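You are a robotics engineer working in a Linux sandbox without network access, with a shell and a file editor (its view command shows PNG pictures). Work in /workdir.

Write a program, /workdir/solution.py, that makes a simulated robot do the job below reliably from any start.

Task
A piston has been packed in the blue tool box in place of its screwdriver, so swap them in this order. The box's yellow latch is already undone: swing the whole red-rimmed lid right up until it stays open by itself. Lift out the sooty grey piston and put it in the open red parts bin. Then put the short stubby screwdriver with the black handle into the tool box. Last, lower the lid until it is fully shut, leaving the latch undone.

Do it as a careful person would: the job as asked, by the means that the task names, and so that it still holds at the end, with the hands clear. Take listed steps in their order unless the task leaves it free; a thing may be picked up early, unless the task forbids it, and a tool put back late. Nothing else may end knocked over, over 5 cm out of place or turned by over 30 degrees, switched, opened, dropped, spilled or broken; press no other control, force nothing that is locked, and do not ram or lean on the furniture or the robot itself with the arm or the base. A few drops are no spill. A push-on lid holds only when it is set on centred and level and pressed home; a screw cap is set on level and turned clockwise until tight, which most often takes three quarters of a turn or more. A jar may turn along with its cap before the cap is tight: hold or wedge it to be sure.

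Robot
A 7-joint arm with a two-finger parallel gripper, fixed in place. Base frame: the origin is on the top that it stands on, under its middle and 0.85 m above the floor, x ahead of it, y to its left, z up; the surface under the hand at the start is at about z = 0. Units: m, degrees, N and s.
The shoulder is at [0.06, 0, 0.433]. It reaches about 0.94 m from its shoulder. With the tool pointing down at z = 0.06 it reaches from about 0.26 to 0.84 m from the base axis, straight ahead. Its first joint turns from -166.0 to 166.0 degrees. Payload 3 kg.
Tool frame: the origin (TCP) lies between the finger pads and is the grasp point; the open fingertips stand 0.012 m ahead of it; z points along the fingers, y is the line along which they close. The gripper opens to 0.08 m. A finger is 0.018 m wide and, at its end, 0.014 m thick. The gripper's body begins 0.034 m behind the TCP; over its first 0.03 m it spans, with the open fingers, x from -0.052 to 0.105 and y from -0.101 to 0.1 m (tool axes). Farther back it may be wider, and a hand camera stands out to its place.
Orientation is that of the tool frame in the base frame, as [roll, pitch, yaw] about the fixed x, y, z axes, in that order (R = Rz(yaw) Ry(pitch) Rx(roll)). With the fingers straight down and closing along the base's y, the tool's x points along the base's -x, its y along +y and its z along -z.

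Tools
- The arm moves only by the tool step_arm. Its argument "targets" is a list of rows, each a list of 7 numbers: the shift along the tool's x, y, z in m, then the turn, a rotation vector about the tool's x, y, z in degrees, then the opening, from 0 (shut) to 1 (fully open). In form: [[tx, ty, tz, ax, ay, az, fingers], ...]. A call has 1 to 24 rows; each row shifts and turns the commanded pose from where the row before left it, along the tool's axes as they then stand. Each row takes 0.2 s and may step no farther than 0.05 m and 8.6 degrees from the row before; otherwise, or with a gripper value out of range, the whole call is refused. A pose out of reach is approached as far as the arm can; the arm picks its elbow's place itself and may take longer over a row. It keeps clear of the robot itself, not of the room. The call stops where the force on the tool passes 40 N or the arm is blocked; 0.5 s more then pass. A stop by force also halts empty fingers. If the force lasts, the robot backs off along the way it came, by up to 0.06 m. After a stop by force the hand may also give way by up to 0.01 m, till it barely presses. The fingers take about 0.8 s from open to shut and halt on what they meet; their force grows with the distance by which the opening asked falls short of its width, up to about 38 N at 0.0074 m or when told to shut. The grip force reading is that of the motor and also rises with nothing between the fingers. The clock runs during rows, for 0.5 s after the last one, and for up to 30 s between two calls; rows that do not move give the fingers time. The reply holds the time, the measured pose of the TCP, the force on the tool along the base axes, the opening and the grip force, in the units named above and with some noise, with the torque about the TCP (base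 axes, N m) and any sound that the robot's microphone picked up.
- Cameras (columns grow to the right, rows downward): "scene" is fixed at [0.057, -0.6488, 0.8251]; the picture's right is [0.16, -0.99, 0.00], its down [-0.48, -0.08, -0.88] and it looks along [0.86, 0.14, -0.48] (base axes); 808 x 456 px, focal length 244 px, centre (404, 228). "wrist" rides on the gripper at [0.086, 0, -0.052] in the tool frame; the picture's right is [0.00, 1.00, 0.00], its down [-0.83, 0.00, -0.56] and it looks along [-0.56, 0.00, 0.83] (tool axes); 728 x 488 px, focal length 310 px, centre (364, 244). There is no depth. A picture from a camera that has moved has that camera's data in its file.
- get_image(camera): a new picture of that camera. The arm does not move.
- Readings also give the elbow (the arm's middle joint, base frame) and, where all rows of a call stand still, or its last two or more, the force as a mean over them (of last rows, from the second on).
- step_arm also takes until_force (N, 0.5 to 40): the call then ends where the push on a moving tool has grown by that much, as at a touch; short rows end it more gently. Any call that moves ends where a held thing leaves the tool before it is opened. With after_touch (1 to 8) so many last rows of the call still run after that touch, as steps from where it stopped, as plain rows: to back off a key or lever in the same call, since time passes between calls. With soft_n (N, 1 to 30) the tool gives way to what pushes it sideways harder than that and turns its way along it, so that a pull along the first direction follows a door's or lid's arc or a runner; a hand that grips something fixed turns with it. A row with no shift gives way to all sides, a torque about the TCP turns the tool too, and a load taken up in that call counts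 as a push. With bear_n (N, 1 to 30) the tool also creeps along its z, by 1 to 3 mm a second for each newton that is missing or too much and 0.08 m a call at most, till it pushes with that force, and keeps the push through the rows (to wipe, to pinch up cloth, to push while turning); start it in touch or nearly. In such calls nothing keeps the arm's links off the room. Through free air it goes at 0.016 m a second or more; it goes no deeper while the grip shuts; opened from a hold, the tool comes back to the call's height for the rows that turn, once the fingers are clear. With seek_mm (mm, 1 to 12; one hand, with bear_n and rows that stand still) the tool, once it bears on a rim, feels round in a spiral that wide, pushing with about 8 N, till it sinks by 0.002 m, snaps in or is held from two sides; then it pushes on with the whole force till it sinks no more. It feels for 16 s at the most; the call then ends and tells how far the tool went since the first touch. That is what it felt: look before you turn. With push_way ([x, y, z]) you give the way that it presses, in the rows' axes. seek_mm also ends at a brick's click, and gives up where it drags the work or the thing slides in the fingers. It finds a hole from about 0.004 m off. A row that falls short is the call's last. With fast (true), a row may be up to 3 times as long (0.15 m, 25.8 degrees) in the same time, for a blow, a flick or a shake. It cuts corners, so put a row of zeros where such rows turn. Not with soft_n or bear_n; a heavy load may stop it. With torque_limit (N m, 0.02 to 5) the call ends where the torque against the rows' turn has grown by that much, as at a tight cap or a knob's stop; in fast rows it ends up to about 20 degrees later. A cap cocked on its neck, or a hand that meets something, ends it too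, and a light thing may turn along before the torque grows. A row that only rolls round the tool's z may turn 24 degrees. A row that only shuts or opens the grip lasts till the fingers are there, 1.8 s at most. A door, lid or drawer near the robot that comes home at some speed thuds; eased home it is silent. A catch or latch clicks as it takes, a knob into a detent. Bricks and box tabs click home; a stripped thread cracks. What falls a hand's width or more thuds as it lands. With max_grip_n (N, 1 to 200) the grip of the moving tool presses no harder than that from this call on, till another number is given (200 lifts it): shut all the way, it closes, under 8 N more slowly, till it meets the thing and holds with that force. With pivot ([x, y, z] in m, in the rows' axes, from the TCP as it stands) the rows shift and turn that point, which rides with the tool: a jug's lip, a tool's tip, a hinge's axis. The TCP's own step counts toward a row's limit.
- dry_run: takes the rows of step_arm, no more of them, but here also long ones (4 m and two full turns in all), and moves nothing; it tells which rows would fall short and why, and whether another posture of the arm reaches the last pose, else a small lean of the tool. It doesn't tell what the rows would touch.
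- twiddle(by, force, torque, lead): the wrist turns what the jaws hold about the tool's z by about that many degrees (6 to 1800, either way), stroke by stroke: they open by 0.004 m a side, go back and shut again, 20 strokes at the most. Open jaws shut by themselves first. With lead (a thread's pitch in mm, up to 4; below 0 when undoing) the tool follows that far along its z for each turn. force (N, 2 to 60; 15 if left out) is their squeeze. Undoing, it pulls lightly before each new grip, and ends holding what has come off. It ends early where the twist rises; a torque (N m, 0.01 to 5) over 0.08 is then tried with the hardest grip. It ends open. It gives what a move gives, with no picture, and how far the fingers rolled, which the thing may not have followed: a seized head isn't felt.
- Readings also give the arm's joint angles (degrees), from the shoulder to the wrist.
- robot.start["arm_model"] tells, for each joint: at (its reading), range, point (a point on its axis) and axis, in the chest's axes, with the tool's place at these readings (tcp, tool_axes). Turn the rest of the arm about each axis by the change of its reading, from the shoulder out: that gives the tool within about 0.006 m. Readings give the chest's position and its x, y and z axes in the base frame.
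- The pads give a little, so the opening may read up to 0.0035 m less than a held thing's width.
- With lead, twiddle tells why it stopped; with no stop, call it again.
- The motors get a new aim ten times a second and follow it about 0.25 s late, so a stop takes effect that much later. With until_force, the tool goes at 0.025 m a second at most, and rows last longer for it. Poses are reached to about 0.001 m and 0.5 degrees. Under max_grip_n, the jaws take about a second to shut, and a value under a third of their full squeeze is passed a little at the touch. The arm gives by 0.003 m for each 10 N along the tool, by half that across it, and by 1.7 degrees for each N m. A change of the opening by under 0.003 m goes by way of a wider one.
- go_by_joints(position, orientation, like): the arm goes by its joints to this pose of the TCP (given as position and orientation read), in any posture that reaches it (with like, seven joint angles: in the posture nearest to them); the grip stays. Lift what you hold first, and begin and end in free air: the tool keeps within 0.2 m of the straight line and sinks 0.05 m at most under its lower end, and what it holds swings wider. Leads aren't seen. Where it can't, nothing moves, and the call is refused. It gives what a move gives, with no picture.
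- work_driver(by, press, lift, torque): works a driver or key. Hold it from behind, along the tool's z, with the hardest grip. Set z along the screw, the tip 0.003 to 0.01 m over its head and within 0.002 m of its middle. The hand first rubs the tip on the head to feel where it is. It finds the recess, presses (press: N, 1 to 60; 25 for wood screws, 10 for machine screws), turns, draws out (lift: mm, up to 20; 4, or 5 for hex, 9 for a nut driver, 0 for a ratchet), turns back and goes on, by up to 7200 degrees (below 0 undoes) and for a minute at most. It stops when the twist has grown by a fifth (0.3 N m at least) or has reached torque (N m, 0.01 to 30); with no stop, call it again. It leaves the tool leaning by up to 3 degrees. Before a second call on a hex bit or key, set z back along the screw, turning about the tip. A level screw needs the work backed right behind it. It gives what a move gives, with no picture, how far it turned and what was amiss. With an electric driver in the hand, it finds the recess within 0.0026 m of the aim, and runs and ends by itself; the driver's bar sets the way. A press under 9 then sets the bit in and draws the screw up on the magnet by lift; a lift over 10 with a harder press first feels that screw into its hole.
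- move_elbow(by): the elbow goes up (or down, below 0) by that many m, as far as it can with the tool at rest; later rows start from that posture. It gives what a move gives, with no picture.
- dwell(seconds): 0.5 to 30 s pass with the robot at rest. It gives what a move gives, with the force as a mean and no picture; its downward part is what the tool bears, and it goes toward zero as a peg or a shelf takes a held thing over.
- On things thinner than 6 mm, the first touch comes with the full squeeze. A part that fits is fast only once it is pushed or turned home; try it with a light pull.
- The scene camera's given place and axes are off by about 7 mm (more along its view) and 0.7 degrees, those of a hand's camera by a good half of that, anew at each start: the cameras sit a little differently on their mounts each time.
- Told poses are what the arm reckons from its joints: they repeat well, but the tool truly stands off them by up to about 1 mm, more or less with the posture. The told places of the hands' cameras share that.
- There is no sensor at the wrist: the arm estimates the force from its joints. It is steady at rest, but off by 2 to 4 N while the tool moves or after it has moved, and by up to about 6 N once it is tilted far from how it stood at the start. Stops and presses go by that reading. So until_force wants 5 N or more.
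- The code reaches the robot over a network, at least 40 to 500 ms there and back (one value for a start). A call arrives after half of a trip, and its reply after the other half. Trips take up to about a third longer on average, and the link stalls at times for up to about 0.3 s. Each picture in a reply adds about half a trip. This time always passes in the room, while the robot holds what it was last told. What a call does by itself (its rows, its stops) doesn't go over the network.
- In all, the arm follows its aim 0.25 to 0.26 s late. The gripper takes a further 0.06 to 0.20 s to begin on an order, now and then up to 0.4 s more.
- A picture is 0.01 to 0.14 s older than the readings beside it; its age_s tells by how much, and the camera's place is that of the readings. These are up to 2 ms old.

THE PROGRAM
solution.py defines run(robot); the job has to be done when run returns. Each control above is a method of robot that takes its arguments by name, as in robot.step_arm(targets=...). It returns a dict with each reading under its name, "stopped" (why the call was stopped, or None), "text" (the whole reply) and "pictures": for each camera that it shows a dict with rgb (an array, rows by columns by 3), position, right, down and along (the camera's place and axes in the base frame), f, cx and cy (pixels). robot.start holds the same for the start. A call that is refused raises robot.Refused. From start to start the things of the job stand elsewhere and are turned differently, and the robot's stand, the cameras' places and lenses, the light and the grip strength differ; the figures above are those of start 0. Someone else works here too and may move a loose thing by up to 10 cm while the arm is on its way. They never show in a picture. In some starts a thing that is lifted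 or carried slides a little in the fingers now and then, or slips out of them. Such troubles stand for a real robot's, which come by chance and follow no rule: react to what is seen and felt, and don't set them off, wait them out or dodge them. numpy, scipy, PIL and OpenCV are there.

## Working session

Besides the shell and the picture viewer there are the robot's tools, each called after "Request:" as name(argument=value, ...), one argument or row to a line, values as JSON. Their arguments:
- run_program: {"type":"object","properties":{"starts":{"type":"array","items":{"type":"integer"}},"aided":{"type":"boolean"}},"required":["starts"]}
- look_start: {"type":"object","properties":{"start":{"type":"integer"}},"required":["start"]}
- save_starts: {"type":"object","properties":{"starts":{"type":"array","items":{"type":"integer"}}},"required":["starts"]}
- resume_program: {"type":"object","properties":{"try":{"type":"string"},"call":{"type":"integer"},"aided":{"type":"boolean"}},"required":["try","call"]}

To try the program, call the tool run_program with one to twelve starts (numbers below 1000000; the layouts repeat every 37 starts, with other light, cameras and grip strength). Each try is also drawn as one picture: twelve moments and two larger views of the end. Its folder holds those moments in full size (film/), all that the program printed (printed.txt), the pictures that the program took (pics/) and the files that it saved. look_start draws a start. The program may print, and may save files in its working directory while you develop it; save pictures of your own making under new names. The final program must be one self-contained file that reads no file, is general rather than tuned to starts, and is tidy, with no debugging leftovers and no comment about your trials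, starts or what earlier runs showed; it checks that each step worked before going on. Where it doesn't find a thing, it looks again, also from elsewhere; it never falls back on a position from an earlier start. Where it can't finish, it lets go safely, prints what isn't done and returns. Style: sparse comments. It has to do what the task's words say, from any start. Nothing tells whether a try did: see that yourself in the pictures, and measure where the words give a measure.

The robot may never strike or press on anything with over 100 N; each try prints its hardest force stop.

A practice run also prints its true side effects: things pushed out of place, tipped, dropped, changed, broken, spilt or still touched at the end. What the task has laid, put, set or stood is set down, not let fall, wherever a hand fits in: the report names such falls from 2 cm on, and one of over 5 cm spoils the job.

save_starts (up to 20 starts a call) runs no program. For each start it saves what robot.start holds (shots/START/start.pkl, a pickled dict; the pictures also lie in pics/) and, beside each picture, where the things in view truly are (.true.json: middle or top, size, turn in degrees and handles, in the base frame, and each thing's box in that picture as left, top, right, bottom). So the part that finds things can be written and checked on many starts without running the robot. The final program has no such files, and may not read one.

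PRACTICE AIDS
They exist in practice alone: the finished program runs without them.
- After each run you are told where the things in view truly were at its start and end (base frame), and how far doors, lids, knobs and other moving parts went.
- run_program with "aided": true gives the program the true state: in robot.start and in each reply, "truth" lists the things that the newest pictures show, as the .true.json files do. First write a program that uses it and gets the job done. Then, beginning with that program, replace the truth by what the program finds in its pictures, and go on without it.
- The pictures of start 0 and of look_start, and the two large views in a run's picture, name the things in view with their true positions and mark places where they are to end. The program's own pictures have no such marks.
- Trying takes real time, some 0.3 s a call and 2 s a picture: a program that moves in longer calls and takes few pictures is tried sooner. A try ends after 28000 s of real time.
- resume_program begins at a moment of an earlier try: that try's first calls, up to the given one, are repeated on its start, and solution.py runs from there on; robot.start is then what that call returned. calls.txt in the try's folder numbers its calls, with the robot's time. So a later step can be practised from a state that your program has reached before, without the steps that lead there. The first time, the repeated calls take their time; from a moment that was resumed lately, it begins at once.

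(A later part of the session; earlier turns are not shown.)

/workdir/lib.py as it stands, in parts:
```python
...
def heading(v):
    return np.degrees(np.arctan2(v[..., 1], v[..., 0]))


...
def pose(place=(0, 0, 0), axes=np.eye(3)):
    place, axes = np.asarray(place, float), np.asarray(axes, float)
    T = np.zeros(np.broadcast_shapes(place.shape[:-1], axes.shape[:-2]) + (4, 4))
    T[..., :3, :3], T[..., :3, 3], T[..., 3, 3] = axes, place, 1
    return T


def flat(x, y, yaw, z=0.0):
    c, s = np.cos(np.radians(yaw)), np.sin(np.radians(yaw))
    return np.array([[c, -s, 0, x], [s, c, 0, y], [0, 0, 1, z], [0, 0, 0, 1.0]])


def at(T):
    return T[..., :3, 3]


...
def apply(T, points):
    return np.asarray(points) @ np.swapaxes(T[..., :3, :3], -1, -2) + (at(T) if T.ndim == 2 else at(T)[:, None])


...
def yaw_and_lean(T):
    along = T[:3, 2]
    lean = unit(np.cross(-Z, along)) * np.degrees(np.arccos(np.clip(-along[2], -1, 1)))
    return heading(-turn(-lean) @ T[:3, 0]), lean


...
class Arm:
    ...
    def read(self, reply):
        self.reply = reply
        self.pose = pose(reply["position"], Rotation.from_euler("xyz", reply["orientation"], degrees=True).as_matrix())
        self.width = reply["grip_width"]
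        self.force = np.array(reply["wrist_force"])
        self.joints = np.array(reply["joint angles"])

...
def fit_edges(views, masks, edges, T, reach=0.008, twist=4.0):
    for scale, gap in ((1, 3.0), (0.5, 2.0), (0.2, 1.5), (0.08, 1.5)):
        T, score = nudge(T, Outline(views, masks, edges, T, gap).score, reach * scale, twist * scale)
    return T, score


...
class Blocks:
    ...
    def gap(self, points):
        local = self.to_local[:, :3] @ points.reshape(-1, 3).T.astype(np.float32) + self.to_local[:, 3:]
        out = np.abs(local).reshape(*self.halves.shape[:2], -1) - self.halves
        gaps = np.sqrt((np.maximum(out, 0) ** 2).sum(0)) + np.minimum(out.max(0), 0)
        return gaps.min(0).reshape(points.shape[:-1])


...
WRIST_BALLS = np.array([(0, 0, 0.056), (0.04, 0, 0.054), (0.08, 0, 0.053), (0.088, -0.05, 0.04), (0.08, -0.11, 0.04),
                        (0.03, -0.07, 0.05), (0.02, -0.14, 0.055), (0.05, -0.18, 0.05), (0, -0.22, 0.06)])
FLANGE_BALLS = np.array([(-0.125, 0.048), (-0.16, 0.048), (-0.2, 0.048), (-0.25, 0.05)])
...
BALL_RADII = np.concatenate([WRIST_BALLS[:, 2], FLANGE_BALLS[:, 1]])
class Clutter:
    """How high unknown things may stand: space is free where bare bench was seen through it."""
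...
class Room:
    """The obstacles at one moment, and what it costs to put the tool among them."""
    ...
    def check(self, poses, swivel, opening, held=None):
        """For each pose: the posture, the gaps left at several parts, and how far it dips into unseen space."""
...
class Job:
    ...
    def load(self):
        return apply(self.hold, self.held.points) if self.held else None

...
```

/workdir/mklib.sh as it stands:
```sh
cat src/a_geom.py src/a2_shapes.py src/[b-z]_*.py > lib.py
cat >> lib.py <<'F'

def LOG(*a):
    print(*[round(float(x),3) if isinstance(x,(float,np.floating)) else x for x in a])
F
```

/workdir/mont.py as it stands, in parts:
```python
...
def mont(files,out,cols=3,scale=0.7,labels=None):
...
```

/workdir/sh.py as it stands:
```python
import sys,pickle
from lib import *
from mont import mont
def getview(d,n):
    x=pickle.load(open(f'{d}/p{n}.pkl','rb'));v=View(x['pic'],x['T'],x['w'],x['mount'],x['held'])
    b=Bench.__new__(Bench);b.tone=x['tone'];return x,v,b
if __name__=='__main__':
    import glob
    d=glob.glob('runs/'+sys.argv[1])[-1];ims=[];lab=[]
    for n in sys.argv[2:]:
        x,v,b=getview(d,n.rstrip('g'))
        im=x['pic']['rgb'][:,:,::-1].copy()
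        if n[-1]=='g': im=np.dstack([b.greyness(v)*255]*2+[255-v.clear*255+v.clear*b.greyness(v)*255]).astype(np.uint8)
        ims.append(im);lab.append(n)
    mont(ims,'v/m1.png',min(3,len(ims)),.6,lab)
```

```bash
cd /workdir && cp solution.py sol_final_064.py; ls runs/064_start263 runs/064_start263/film runs/064_start263/pics | head -80; cat mont.py; cat endst.py
```

```text
runs/064_start263:
calls.txt
film
film.png
pics
printed.txt
solution.py

runs/064_start263/film:
00_0s.png
01_12s.png
02_55s.png
03_71s.png
04_98s.png
05_131s.png
06_146s.png
07_192s.png
08_219s.png
09_246s.png
10_289s.png
11_312s.png

runs/064_start263/pics:
000_scene.json
000_scene.png
000_wrist.json
000_wrist.png
002_wrist.json
002_wrist.png
005_wrist.json
005_wrist.png
008_wrist.json
008_wrist.png
011_wrist.json
011_wrist.png
015_wrist.json
015_wrist.png
017_wrist.json
017_wrist.png
020_wrist.json
020_wrist.png
023_wrist.json
023_wrist.png
034_wrist.json
034_wrist.png
037_wrist.json
037_wrist.png
043_wrist.json
043_wrist.png
059_wrist.json
059_wrist.png
072_wrist.json
072_wrist.png
076_wrist.json
076_wrist.png
097_wrist.json
097_wrist.png
100_wrist.json
100_wrist.png
115_wrist.json
115_wrist.png
127_wrist.json
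127_wrist.png
129_wrist.json
129_wrist.png
142_wrist.json
142_wrist.png
import sys,cv2,numpy as np
def mont(files,out,cols=3,scale=0.7,labels=None):
    ims=[cv2.imread(f) if isinstance(f,str) else f for f in files]
    ims=[cv2.resize(i,None,fx=scale,fy=scale,interpolation=cv2.INTER_AREA if scale<1 else cv2.INTER_CUBIC) for i in ims]
    h=max(i.shape[0] for i in ims);w=max(i.shape[1] for i in ims)
    rows=-(-len(ims)//cols)
    M=np.zeros((rows*h,cols*w,3),np.uint8)
    for k,i in enumerate(ims):
        i=i.copy()
        lab=labels[k] if labels else (files[k][-28:] if isinstance(files[k],str) else str(k))
        cv2.putText(i,str(lab),(3,14),0,0.5,(0,255,255),1)
        M[k//cols*h:k//cols*h+i.shape[0],k%cols*w:k%cols*w+i.shape[1]]=i
    cv2.imwrite(out,M)
if __name__=='__main__':
    mont(sys.argv[4:],sys.argv[1],int(sys.argv[2]),float(sys.argv[3]))
import sys,glob,pickle
from lib import *
for d in sorted(sum([glob.glob('runs/'+a+'*') for a in sys.argv[1:]],[])):
    last={}
    for p in sorted(glob.glob(d+'/p*.pkl'),key=lambda s:int(s.split('/p')[-1][:-4])):
        x=pickle.load(open(p,'rb'))
        for t in x['truth'] or []:
            if t['name'] in('sooty piston','stubby screwdriver'): last[t['name']]=t
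    a,b=last['sooty piston'],last['stubby screwdriver']
    print(d[5:],'piston inset %.3f z %.3f'%(inset(x['bin'],BIN_HOLLOW,np.array(a['centre'])),a['centre'][2]),'driver inset %.3f z %.3f'%(inset(x['box'],BOX_HOLLOW,np.array(b['centre'])),b['centre'][2]))
```

```bash
cd /workdir && cat > ver.py <<'EOF'
import sys,glob,json,re,numpy as np
from mont import mont
ds=sorted(glob.glob('runs/'+sys.argv[1]+'*'))
A=[];B=[];L=[]
for d in ds:
    fs=sorted(glob.glob(d+'/pics/*_wrist.png'))
    A.append(fs[-2]);L.append(d[-3:])
    print(d,open(d+'/printed.txt').read().strip()[:100],len(fs))
mont(A,'v/m1.png',4,.5,L)
EOF
python ver.py 064; cat runs/064_start263/pics/076_wrist.json; sed -n 50,64p runs/064_start263/calls.txt
```

```text
runs/064_start263  21
runs/064_start264  19
runs/064_start265  23
runs/064_start266  19
runs/064_start267  26
runs/064_start268  23
runs/064_start269  21
runs/064_start270  27
runs/064_start271  28
runs/064_start272  24
runs/064_start273  26
runs/064_start274  19
{"position": [0.9037, -0.1437, 0.213], "right": [-0.5998, -0.7836, -0.162], "down": [-0.7324, 0.4561, 0.5054], "along": [-0.3221, 0.4219, -0.8475], "f": 310.5, "cx": 364.0, "cy": 244.0, "age_s": 0.016}50 151.0 s step_arm
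51 153.4 s step_arm
52 155.6 s step_arm
53 157.1 s step_arm
54 159.1 s step_arm
55 160.1 s step_arm
56 163.3 s step_arm
57 163.4 s get_image
58 180.3 s step_arm
59 181.6 s go_by_joints
60 181.6 s get_image
61 184.0 s step_arm
62 189.3 s step_arm
63 191.7 s step_arm
64 193.1 s step_arm
```

View /workdir/v/m1.png

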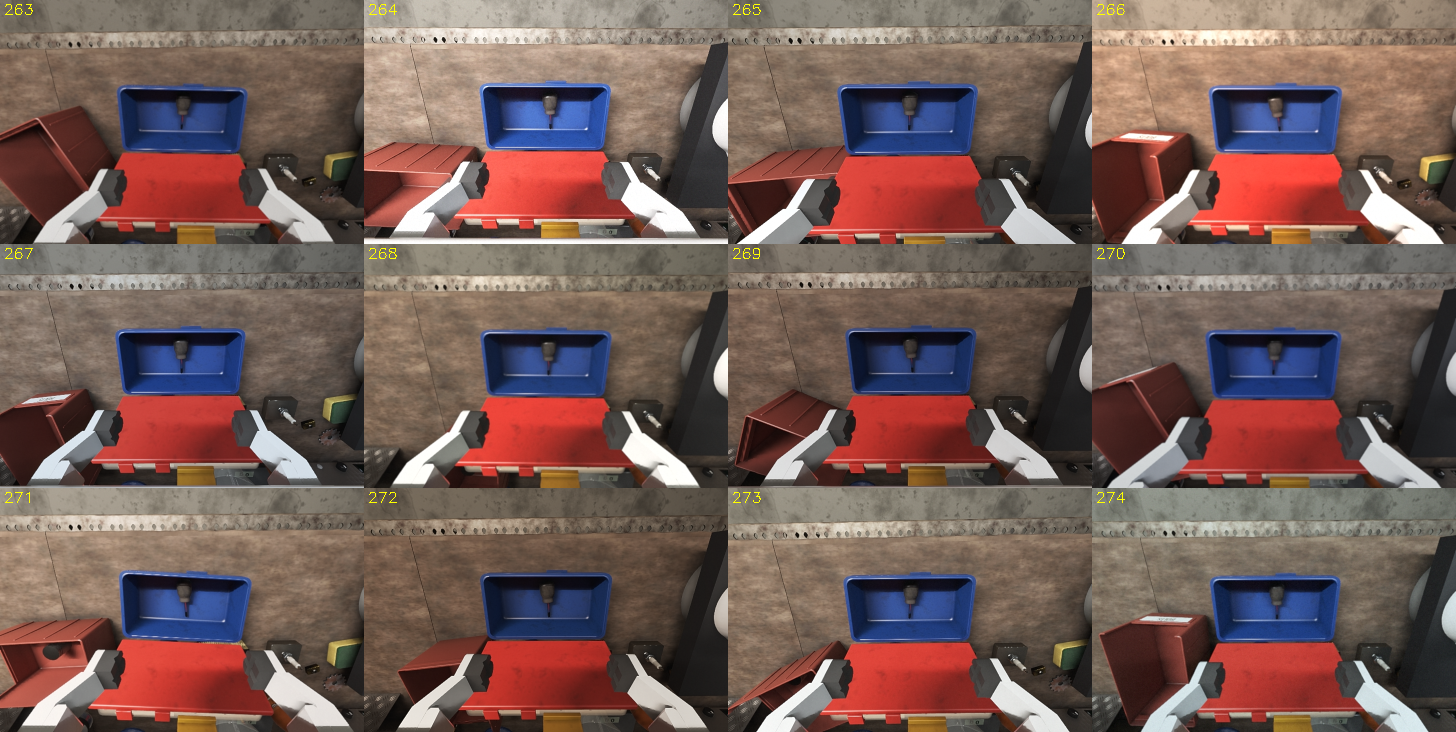

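```bash
cd /workdir && cat > ver2.py <<'EOF'
import sys,glob,json,re,numpy as np
from mont import mont
bins={263:(.821,.119),264:(.753,.176),265:(.682,.171),266:(.849,.173),267:(.85,.22),268:(.674,.338),269:(.705,.219),270:(.726,.146),271:(.847,.138),272:(.658,.225),273:(.813,.223),274:(.704,.153)}
A=[];L=[]
for s,b in bins.items():
    d='runs/064_start%d'%s
    fs=sorted(glob.glob(d+'/pics/*_wrist.png'))[10:]
    c=[(np.hypot(*(np.array(json.load(open(f[:-3]+'json'))['position'][:2])-b)),f) for f in fs if json.load(open(f[:-3]+'json'))['position'][2]>.33]
    f=min(c)[1]
    A.append(f);L.append('%d %s'%(s,f[-13:-10]))
mont(A,'v/m1.png',4,.5,L)
EOF
python ver2.py
```

```text
(no output)
```

View /workdir/v/m1.png

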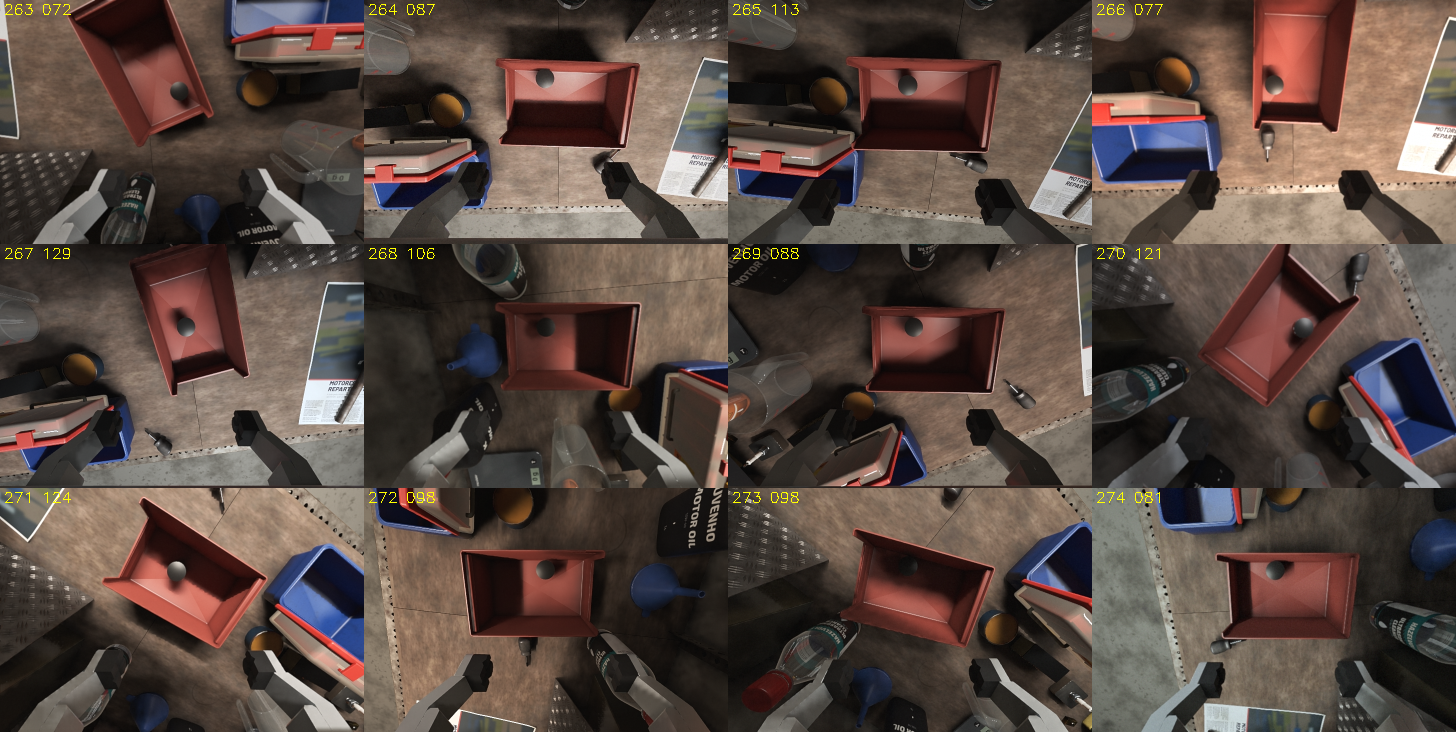

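```bash
cd /workdir && cat > ver3.py <<'EOF'
import sys,glob
from mont import mont
fs=sorted(glob.glob('runs/'+sys.argv[1]+'/pics/*_wrist.png'))[int(sys.argv[2]):int(sys.argv[3])]
mont(fs,'v/m1.png',5,.42,[f[-13:-10] for f in fs])
EOF
python ver3.py 064_start271 8 28
```

```text
(no output)
```

View /workdir/v/m1.png

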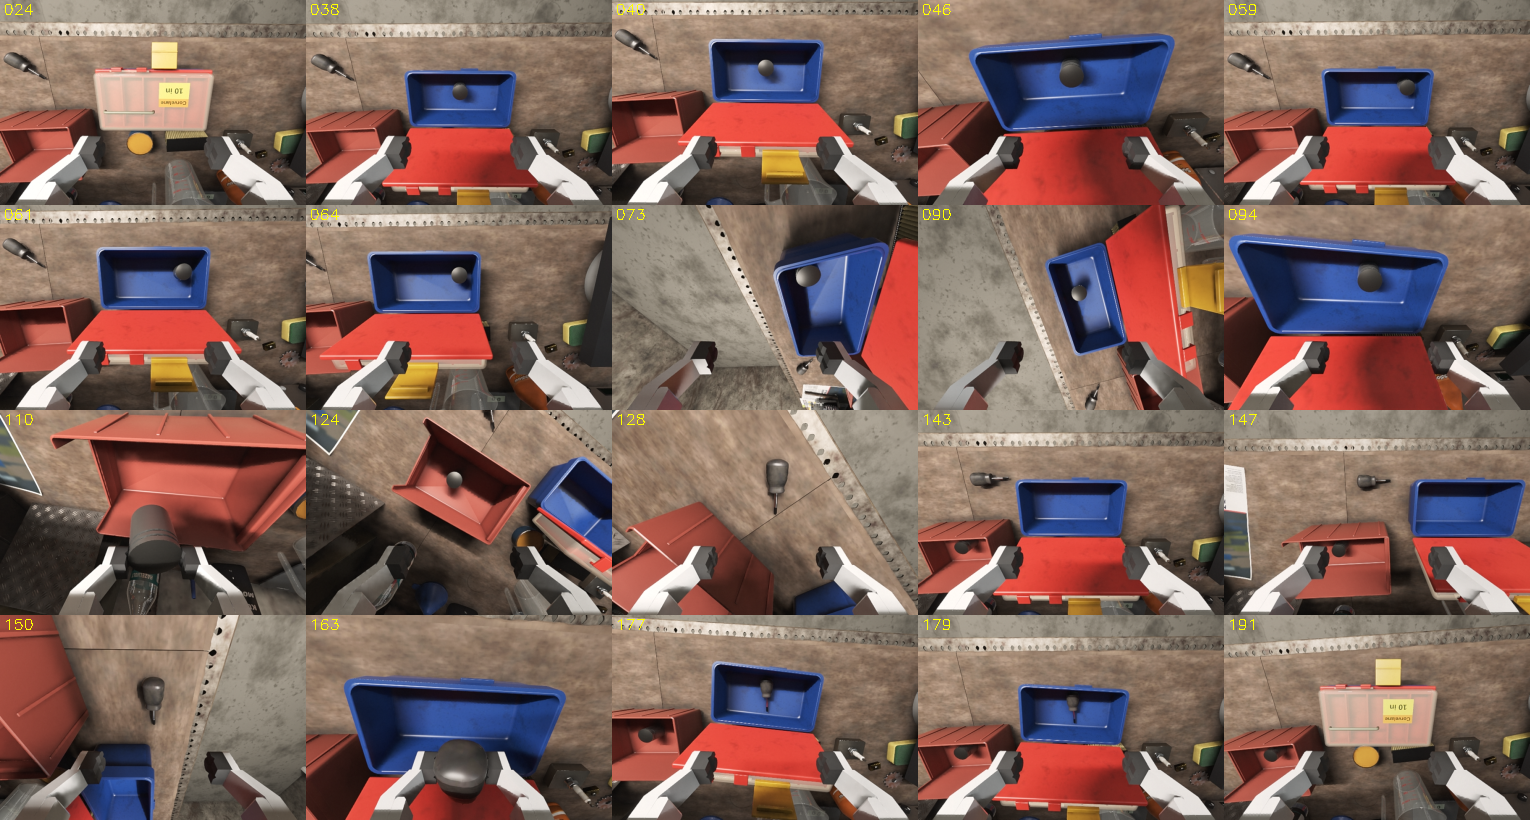

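```bash
cd /workdir && cat conv.py; sh mklib.sh; python conv.py 064_start271; python conv.py 064_start263; cat > t.py <<'EOF'
from sh import *
for d,ns in (('runs/064_start271',(10,13,17,22,23,24,25,26,27)),('runs/064_start263',range(10,21))):
  for n in ns:
    x,v,b=getview(d,n)
    T,s=max((fit_edges([v],[v.clear],open_box_edges,flat(.549,.004,y),.01,4) for y in (0,-2)),key=lambda f:f[1])
    print(d[-3:],n,np.round(at(x['T']),3),round(yaw_and_lean(x['T'])[0]),np.round(yaw_and_lean(x['T'])[1][:2]),np.round(at(T)[:2],4),round(heading(T[:3,0]),1),round(s,2))
EOF
python t.py 2>&1 | tail -22
```

```text
# conv.py RUN : makes pN.pkl for a final-build run from its pictures
import sys,json,glob,pickle
import lib
from lib import *
lib.LOG=lambda *a:None
d='runs/'+sys.argv[1];drv=json.loads(sys.argv[2])
CAM=pose(HAND_CAMERA,np.column_stack([[0,1,0],unit([-0.829,0,-0.559]),unit([-0.559,0,0.829])]))
vs=[];pics=[]
for f in sorted(glob.glob(d+'/pics/*_wrist.png'))[1:]:
    j=json.load(open(f[:-3]+'json'));j['rgb']=cv2.imread(f)[:,:,::-1].copy()
    vs.append(View(j,View(j).told@inv(CAM)));pics.append(j)
box=find_shut_box(vs[3]);mount=find_mount(vs[:4],at(box))
for v in vs:v.remount(mount)
box=find_shut_box(vs[3]);bl=[apply(box,corners(*LID_SLAB)),apply(box,BOX_HULL)]
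b=Bench(vs[:4],box,bl);g=find_bin(vs[:4],at(box),bl);bn=find_bin(vs[4:6],at(g),bl,g)
print(at(box),at(bn),heading(bn[:3,0]))
for n,(v,p) in enumerate(zip(vs,pics),1):
    pickle.dump(dict(pic=p,truth=[dict(name='stubby',centre=drv)],T=v.hand,w=.08,mount=mount,held=None,box=box,bin=bn,lid=100. if n>8 else 0.,tone=b.tone),open(f'{d}/p{n}.pkl','wb'))
Traceback (most recent call last):
  File "/workdir/t.py", line 4, in <module>
    x,v,b=getview(d,n)
          ~~~~~~~^^^^^
  File "/workdir/sh.py", line 5, in getview
    x=pickle.load(open(f'{d}/p{n}.pkl','rb'));v=View(x['pic'],x['T'],x['w'],x['mount'],x['held'])
                  ~~~~^^^^^^^^^^^^^^^^^^^^^^
FileNotFoundError: [Errno 2] No such file or directory: 'runs/064_start271/p10.pkl'Traceback (most recent call last):
  File "/workdir/conv.py", line 6, in <module>
    d='runs/'+sys.argv[1];drv=json.loads(sys.argv[2])
                                         ~~~~~~~~^^^
IndexError: list index out of range
Traceback (most recent call last):
  File "/workdir/conv.py", line 6, in <module>
    d='runs/'+sys.argv[1];drv=json.loads(sys.argv[2])
                                         ~~~~~~~~^^^
IndexError: list index out of range
```

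```bash
cd /workdir && python conv.py 064_start271 '[0.89,-0.06,0]'; python conv.py 064_start263 '[0.87,-0.1,0]'; python t.py 2>&1 | tail -22
```

```text
[0.55    0.00132 0.     ] [0.84416 0.14052 0.     ] 92.76
[0.54952 0.001   0.     ] [0.81823832 0.12068509 0.        ] -158.24
271 10 [0.549 0.065 0.304] 90 [-21.  -0.] [0.5497 0.004 ] -0.5 0.94
271 13 [0.55  0.061 0.304] 89 [-21.   0.] [0.5459 0.0043] -0.6 0.94
271 17 [ 0.524 -0.003  0.192] 95 [-0.  6.] [0.5503 0.0063] -0.4 0.86
271 22 [0.758 0.004 0.304] 90 [-21.   0.] [0.5494 0.0043] -0.1 0.93
271 23 [ 0.793 -0.056  0.155] -179 [-1.  0.] [0.5503 0.0007] 2.3 0.44
271 24 [ 0.548 -0.014  0.161] 93 [-9.  1.] [0.5504 0.0177] -0.8 0.66
271 25 [0.546 0.048 0.304] 93 [-21.  -1.] [0.5431 0.0107] -3.6 0.94
271 26 [ 0.55  -0.012  0.3  ] 90 [-16.   0.] [0.5469 0.0111] -3.5 0.94
271 27 [ 0.544 -0.008  0.302] 86 [-16.   1.] [0.5579 0.0218] -2.9 0.55
263 10 [0.549 0.065 0.306] 90 [-21.   0.] [5.433e-01 3.000e-04] -0.4 0.94
263 11 [ 0.546 -0.005  0.175] 94 [-1.  1.] [ 5.477e-01 -3.000e-04] -0.4 0.79
263 12 [0.773 0.155 0.182] 13 [ 0. 14.] [0.549 0.004] 0.0 0.0
263 13 [0.764 0.215 0.303] 88 [-21.   1.] [ 0.549  -0.0091] 6.5 0.65
263 14 [ 0.843 -0.086  0.157] 142 [ 5. -8.] [0.549 0.004] 0.0 0.0
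263 15 [ 0.668 -0.086  0.305] 175 [ -2. -21.] [ 0.5457 -0.001 ] 0.3 0.93
263 16 [ 0.722 -0.089  0.155] 175 [1. 0.] [ 0.5467 -0.0031] -0.9 0.63
263 17 [ 0.545 -0.016  0.16 ] 86 [-9.  1.] [0.5476 0.0209] -0.2 0.66
263 18 [0.551 0.045 0.304] 86 [-21.   2.] [0.5457 0.0027] -1.8 0.95
263 19 [ 0.546 -0.016  0.301] 90 [-16.   0.] [0.5457 0.004 ] -2.0 0.95
263 20 [ 0.543 -0.016  0.302] 88 [-16.   0.] [0.5549 0.0154] -1.4 0.56
```

```bash
cd /workdir && sed -n 124,152p runs/064_start271/calls.txt | tr '\n' ';'; echo; sed -n 78,108p runs/064_start263/calls.txt | tr '\n' ';'; echo;  sed -n 62,90p runs/064_start266/calls.txt | tr '\n' ';'; cat probe.py
```

```text
124 385.8 s get_image;125 387.9 s step_arm;126 393.6 s step_arm;127 396.2 s step_arm;128 397.8 s step_arm;129 400.0 s step_arm;130 407.3 s step_arm;131 409.3 s step_arm;132 411.6 s step_arm;133 413.2 s go_by_joints;134 415.8 s step_arm;135 416.2 s get_image;136 422.0 s step_arm;137 424.8 s step_arm;138 426.7 s dwell;139 428.9 s step_arm;140 430.7 s dwell;141 432.4 s step_arm;142 434.1 s step_arm;143 436.5 s step_arm;144 438.3 s step_arm;145 440.6 s step_arm;146 442.4 s step_arm;147 445.2 s step_arm;148 445.5 s get_image;149 448.2 s step_arm;150 448.5 s get_image;151 452.1 s step_arm;152 453.2 s step_arm;
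78 226.8 s get_image;79 233.3 s step_arm;80 233.3 s get_image;81 235.3 s step_arm;82 240.7 s step_arm;83 243.0 s step_arm;84 244.4 s step_arm;85 246.3 s step_arm;86 252.5 s step_arm;87 255.0 s step_arm;88 256.2 s go_by_joints;89 258.1 s step_arm;90 259.4 s go_by_joints;91 260.2 s step_arm;92 260.9 s step_arm;93 261.0 s get_image;94 266.4 s step_arm;95 269.2 s step_arm;96 270.8 s dwell;97 272.1 s step_arm;98 273.5 s step_arm;99 275.7 s step_arm;100 277.2 s step_arm;101 279.3 s step_arm;102 280.9 s step_arm;103 283.5 s step_arm;104 283.6 s get_image;105 285.6 s step_arm;106 285.6 s get_image;107 288.7 s step_arm;108 289.5 s step_arm;
62 168.6 s get_image;63 170.3 s step_arm;64 175.7 s step_arm;65 178.2 s step_arm;66 179.7 s step_arm;67 181.8 s step_arm;68 189.6 s step_arm;69 191.1 s go_by_joints;70 193.6 s step_arm;71 195.7 s step_arm;72 197.6 s step_arm;73 199.8 s step_arm;74 201.3 s step_arm;75 201.6 s get_image;76 207.2 s step_arm;77 209.7 s step_arm;78 211.1 s step_arm;79 212.2 s step_arm;80 214.3 s step_arm;81 216.2 s step_arm;82 218.3 s step_arm;83 220.0 s step_arm;84 222.7 s step_arm;85 222.9 s get_image;86 225.6 s step_arm;87 225.8 s get_image;88 229.2 s step_arm;89 230.1 s step_arm;90 231.4 s go_by_joints;def run(robot):
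    def do(name,rows,**k):
        r=robot.step_arm(targets=rows,**k);p=robot.get_image(camera='wrist')
        print(name,r['clock'],r['position'],r['grip_width'],r['grip_force'],r['wrist_force'],r['stopped'],[(t['centre'],t['tilt'],t['yaw']) for t in p.get('truth') or [] if 'piston' in t['name']])
    o=.0554/.08
    print(robot.start['position'],robot.start['grip_width'],robot.start['grip_force'])
    #X
```

```bash
cd /workdir && cat > solution.py <<'EOF'
def run(robot):
    p=robot.get_image(camera='wrist')
    print(robot.start['text'])
    print([(t['name'],t['centre'],t['tilt'],t['yaw']) for t in p.get('truth') or [] if 'stubby' in t['name'] or 'tool box' in t['name']])
    robot.get_image(camera='scene')
EOF
grep -h " put " runs/061_*/log.txt | head -20
```

```text
308 put 0.7042 0.0000 -0.0013 0.0000 -0.4133
482 put 0.7102 -0.0026 0.0017 0.0000 0.0800
629 put 0.7597 -0.0004 -0.0006 0.0000 0.0533
812 put 0.8119 0.0003 0.0010 0.0000 0.0533
182 put 0.7669 -0.0024 -0.0006 0.0000 0.3333
301 put 0.8251 -0.0003 0.0000 0.0000 0.0267
472 put 0.7263 -0.0001 -0.0001 0.0000 0.0000
603 put 0.8204 0.0001 0.0016 0.0000 -0.2000
303 put 0.8358 -0.0006 -0.0012 0.0000 0.3333
410 put 0.6612 -0.0005 -0.0009 0.0000 -0.0800
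569 put 0.6981 -0.0001 -0.0026 0.0000 0.2267
707 put 0.8103 -0.0008 0.0001 0.0000 0.0800
656 put 0.7720 -0.0002 -0.0007 0.0000 -0.1867
```

Request:
resume_program(
  try="064_start271",
  call=137,
  aided=true,
)

```text
start 271: the program crashed; ended at 425 s after 1 calls; force stops 0; side effects: box stubby screwdriver is still touched; tool box lid is still touched; picture: runs/065_start271/film.png
truly, at the start (base frame, m): tool box lid middle [0.55, 0.004, 0.096], turned to -0.0 degrees (shut 0.0, open 100.0); stubby screwdriver middle [0.891, -0.061, 0.017], turned 141.0 degrees; degreaser bottle trigger middle [0.241, 0.29, 0.18], turned to -0.0 degrees (shut 0.0, open 20.0); degreaser bottle middle [0.27, 0.3, 0.112], turned 20.0 degrees; measuring jug middle [0.47, 0.3, 0.073], turned 20.0 degrees; new spark plug middle [0.28, 0.16, 0.044], turned 0.0 degrees; spark plug stand middle [0.28, 0.16, 0.011], turned 0.0 degrees; kitchen scale tare button middle [0.405, 0.404, 0.019], slid to -0.0 (shut 0.0, open 0.002); new air filter middle [0.45, 0.15, 0.027], turned 4.0 degrees; brass jet block middle [0.18, 0.22, 0.009], turned 20.0 degrees; bath lid middle [0.03, 0.452, 0.196], turned 0.0 degrees; lid middle [0.59, 0.51, 0.216], turned 10.0 degrees; ultrasonic bath plug middle [0.25, 0.618, 0.16], turned 0.0 degrees; kitchen scale middle [0.35, 0.49, 0.009], turned 0.0 degrees; clear organiser cover middle [0.551, 0.004, 0.118], turned to -0.0 degrees (shut 0.0, open 85.0); ultrasonic bath middle [0.03, 0.452, 0.09], turned 0.0 degrees
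truly, at the end (base frame, m): tool box lid middle [0.551, 0.102, 0.154], turned to 100.0 degrees (shut 0.0, open 100.0); sooty piston middle [0.869, 0.134, 0.028], turned -12.0 degrees; blue tool box middle [0.55, 0.006, 0.047], turned -1.0 degrees; clear organiser cover middle [0.553, 0.124, 0.149], turned to 0.4 degrees (shut 0.0, open 85.0); new air filter middle [0.45, 0.15, 0.027], turned 4.0 degrees; left red clip middle [0.576, 0.125, 0.22], turned to -0.0 degrees (shut 0.0, open 80.0); yellow latch middle [0.531, 0.129, 0.247], turned to 79.9 degrees (shut 0.0, open 80.0); new spark plug middle [0.28, 0.16, 0.044], turned 0.0 degrees; spark plug stand middle [0.28, 0.16, 0.011], turned 0.0 degrees; measuring jug middle [0.47, 0.3, 0.073], turned 20.0 degrees; parts bin middle [0.847, 0.138, 0.063], turned 93.0 degrees; degreaser bottle middle [0.27, 0.3, 0.112], turned 20.0 degrees; brass jet block middle [0.18, 0.22, 0.009], turned 20.0 degrees
truly, parts that move: tool box lid turns from 0 (shut) to 100 (open) degrees: -0 at the start, -0 to 100 on the way, 100 at the end; degreaser bottle trigger turns from 0 (shut) to 20 (open) degrees: -0 at the start, -0 to -0 on the way, -0 at the end; kitchen scale tare button slides from 0 (shut) to 2 (open) mm: -0 at the start, -0 to -0 on the way, -0 at the end; clear organiser cover turns from 0 (shut) to 85 (open) degrees: -0 at the start, -0 to 0.4 on the way, 0.4 at the end; left red clip turns from 0 (shut) to 80 (open) degrees: -0 at the start, -0 to -0 on the way, -0 at the end; right red clip turns from 0 (shut) to 80 (open) degrees: -0 at the start, -0 to -0 on the way, -0 at the end; yellow latch turns from 0 (shut) to 80 (open) degrees: 79.8 at the start, 79.8 to 80 on the way, 79.9 at the end
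clock: 424.8
position: [0.5492, -0.0185, 0.0264]
orientation: [178.7, -8.7, -87.0]
wrist_force: [-0.4, 0.3, -0.8]
wrist_torque: [-0.02, 0.01, 0.22]
grip_width: 0.0349
grip_force: 38.4
joint angles: [6.8, 43.8, -8.5, 129.1, -18.6, 8.8, -73.8]
elbow: [0.337, 0.0209, 0.6052]
joints allow a turn about the tool's z of: [250.0, -170.0]
the forearm leant on something, up to 4 N
chest position: [-0.0001, 0.0001, 0.4332]
chest axes: [[1.0, 0.0, 0.0], [0.0, 1.0, 0.0], [0.0, 0.0, 1.0]]
stopped in row 9: the force on the tool changed by as much as was asked; the commanded pose now lies on the row's line, as far along as the tool got
Traceback (most recent call last):
  File "solution.py", line 4, in run
    print([(t['name'],t['centre'],t['tilt'],t['yaw']) for t in p.get('truth') or [] if 'stubby' in t['name'] or 'tool box' in t['name']])
                                  ~^^^^^^^^
KeyError: 'tilt'
```

```bash
cd /workdir && cp sol_final_064.py solution.py; grep -l "leant" runs/*/log.txt runs/*/printed.txt | tr '\n' ' '; for f in $(grep -l "leant" runs/0[3-6]*/log.txt); do echo $f; grep -B9 "leant" $f | grep -E "position|orient|joint angles|leant" | tr '\n' ' '; echo; done; cat > t.py <<'EOF'
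from sh import *
import lib; lib.LOG=lambda *a:print(*[round(x,3) if isinstance(x,float) else x for x in a])
x,v,b=getview('runs/064_start271',22)
C=Clutter(at(x['box']));C.heights[:]=0
room=Room(flat(.5494,.004,0),100,x['bin'],C,{})
T=pose([0.5492, -0.0185, 0.0264],Rotation.from_euler('xyz',[178.7,-8.7,-87],degrees=True).as_matrix())
np.set_printoptions(precision=3,suppress=True,linewidth=150)
for sw in (-12,-8,-6,-4,0,6,12,20):
    p,g,d=room.check(T[None],sw,.035)
    balls=np.hstack([p.wrist[:, None] + WRIST_BALLS[:, :2] @ np.stack([p.wrist_axis, p.forearm], 1),apply(T[None], np.outer(FLANGE_BALLS[:, 0], Z))])
    print(sw,p.joints[0].round(1),g[0],(room.solid.gap(balls)-BALL_RADII)[0],p.ease)
print(balls)
EOF
python t.py
```

```text
runs/012_start0/log.txt runs/013_start0/log.txt runs/013_start18/log.txt runs/038_start199/log.txt runs/040_start215/log.txt runs/065_start271/printed.txt runs/038_start199/log.txt
position: [0.8932, -0.0098, 0.1957] orientation: [-154.0, 34.4, -167.8] joint angles: [21.1, 63.5, -29.5, 76.2, -7.4, 10.6, 17.6] the forearm leant on something, up to 15 N 
runs/040_start215/log.txt
position: [0.3272, 0.2286, 0.3538] orientation: [177.9, -5.6, -144.5] joint angles: [5.4, -30.5, 34.4, 155.1, 22.1, 58.7, -13.1] the wrist leant on something, up to 41 N 
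-12 [ 19.3  45.6 -15.1 129.3  14.9   8.6 -99.2] [ 0.009 -0.065  0.018  2.815  0.011  0.03 ] [ 0.019 -0.019 -0.057 -0.011  0.022  0.016  0.055  0.081  0.126  0.033  0.036  0.037  0.038] [0.093]
-8 [ 10.1  44.1 -10.4 129.5 -10.6   8.3 -79.9] [ 0.009 -0.034  0.018  2.815  0.011  0.03 ] [ 0.049  0.012 -0.026 -0.004  0.049  0.042  0.08   0.101  0.145  0.033  0.036  0.037  0.038] [0.05]
-6 [  5.7  43.7  -7.8 128.9 -21.5   9.2 -71.6] [ 0.009 -0.019  0.018  2.815  0.011  0.03 ] [ 0.061  0.025 -0.011  0.008  0.061  0.055  0.093  0.112  0.155  0.033  0.036  0.037  0.038] [0.193]
-4 [  1.7  43.6  -5.3 128.1 -30.2  10.3 -65.2] [ 0.009 -0.006  0.018  2.815  0.011  0.03 ] [0.07  0.036 0.002 0.02  0.069 0.066 0.103 0.122 0.164 0.033 0.036 0.037 0.038] [0.388]
0 [ -5.3  43.6   0.  126.7 -42.8  13.1 -56.1] [0.009 0.013 0.018 2.815 0.011 0.03 ] [0.082 0.052 0.021 0.04  0.084 0.082 0.119 0.139 0.178 0.033 0.036 0.037 0.038] [0.846]
6 [-14.5  44.4   7.8 125.  -55.3  17.5 -47.8] [0.009 0.025 0.018 2.815 0.011 0.03 ] [0.091 0.065 0.038 0.06  0.103 0.098 0.137 0.158 0.195 0.033 0.036 0.037 0.038] [1.588]
12 [-22.7  45.9  15.4 123.9 -63.8  22.1 -43. ] [0.009 0.025 0.018 2.815 0.011 0.03 ] [0.096 0.072 0.048 0.074 0.116 0.11  0.15  0.174 0.21  0.033 0.036 0.037 0.038] [2.358]
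20 [-32.5  48.7  24.7 122.9 -72.3  28.5 -39.1] [0.009 0.025 0.018 2.815 0.011 0.03 ] [0.098 0.078 0.056 0.086 0.13  0.12  0.166 0.19  0.227 0.033 0.036 0.037 0.038] [3.408]
[[[ 0.5   -0.057  0.243]
  [ 0.468 -0.034  0.239]
  [ 0.436 -0.01   0.236]
  [ 0.416 -0.018  0.282]
  [ 0.406 -0.037  0.339]
  [ 0.457 -0.057  0.305]
  [ 0.447 -0.08   0.371]
  [ 0.412 -0.072  0.406]
  [ 0.441 -0.111  0.447]
  [ 0.551  0.001  0.15 ]
  [ 0.552  0.006  0.185]
  [ 0.552  0.012  0.224]
  [ 0.553  0.02   0.273]]]
```

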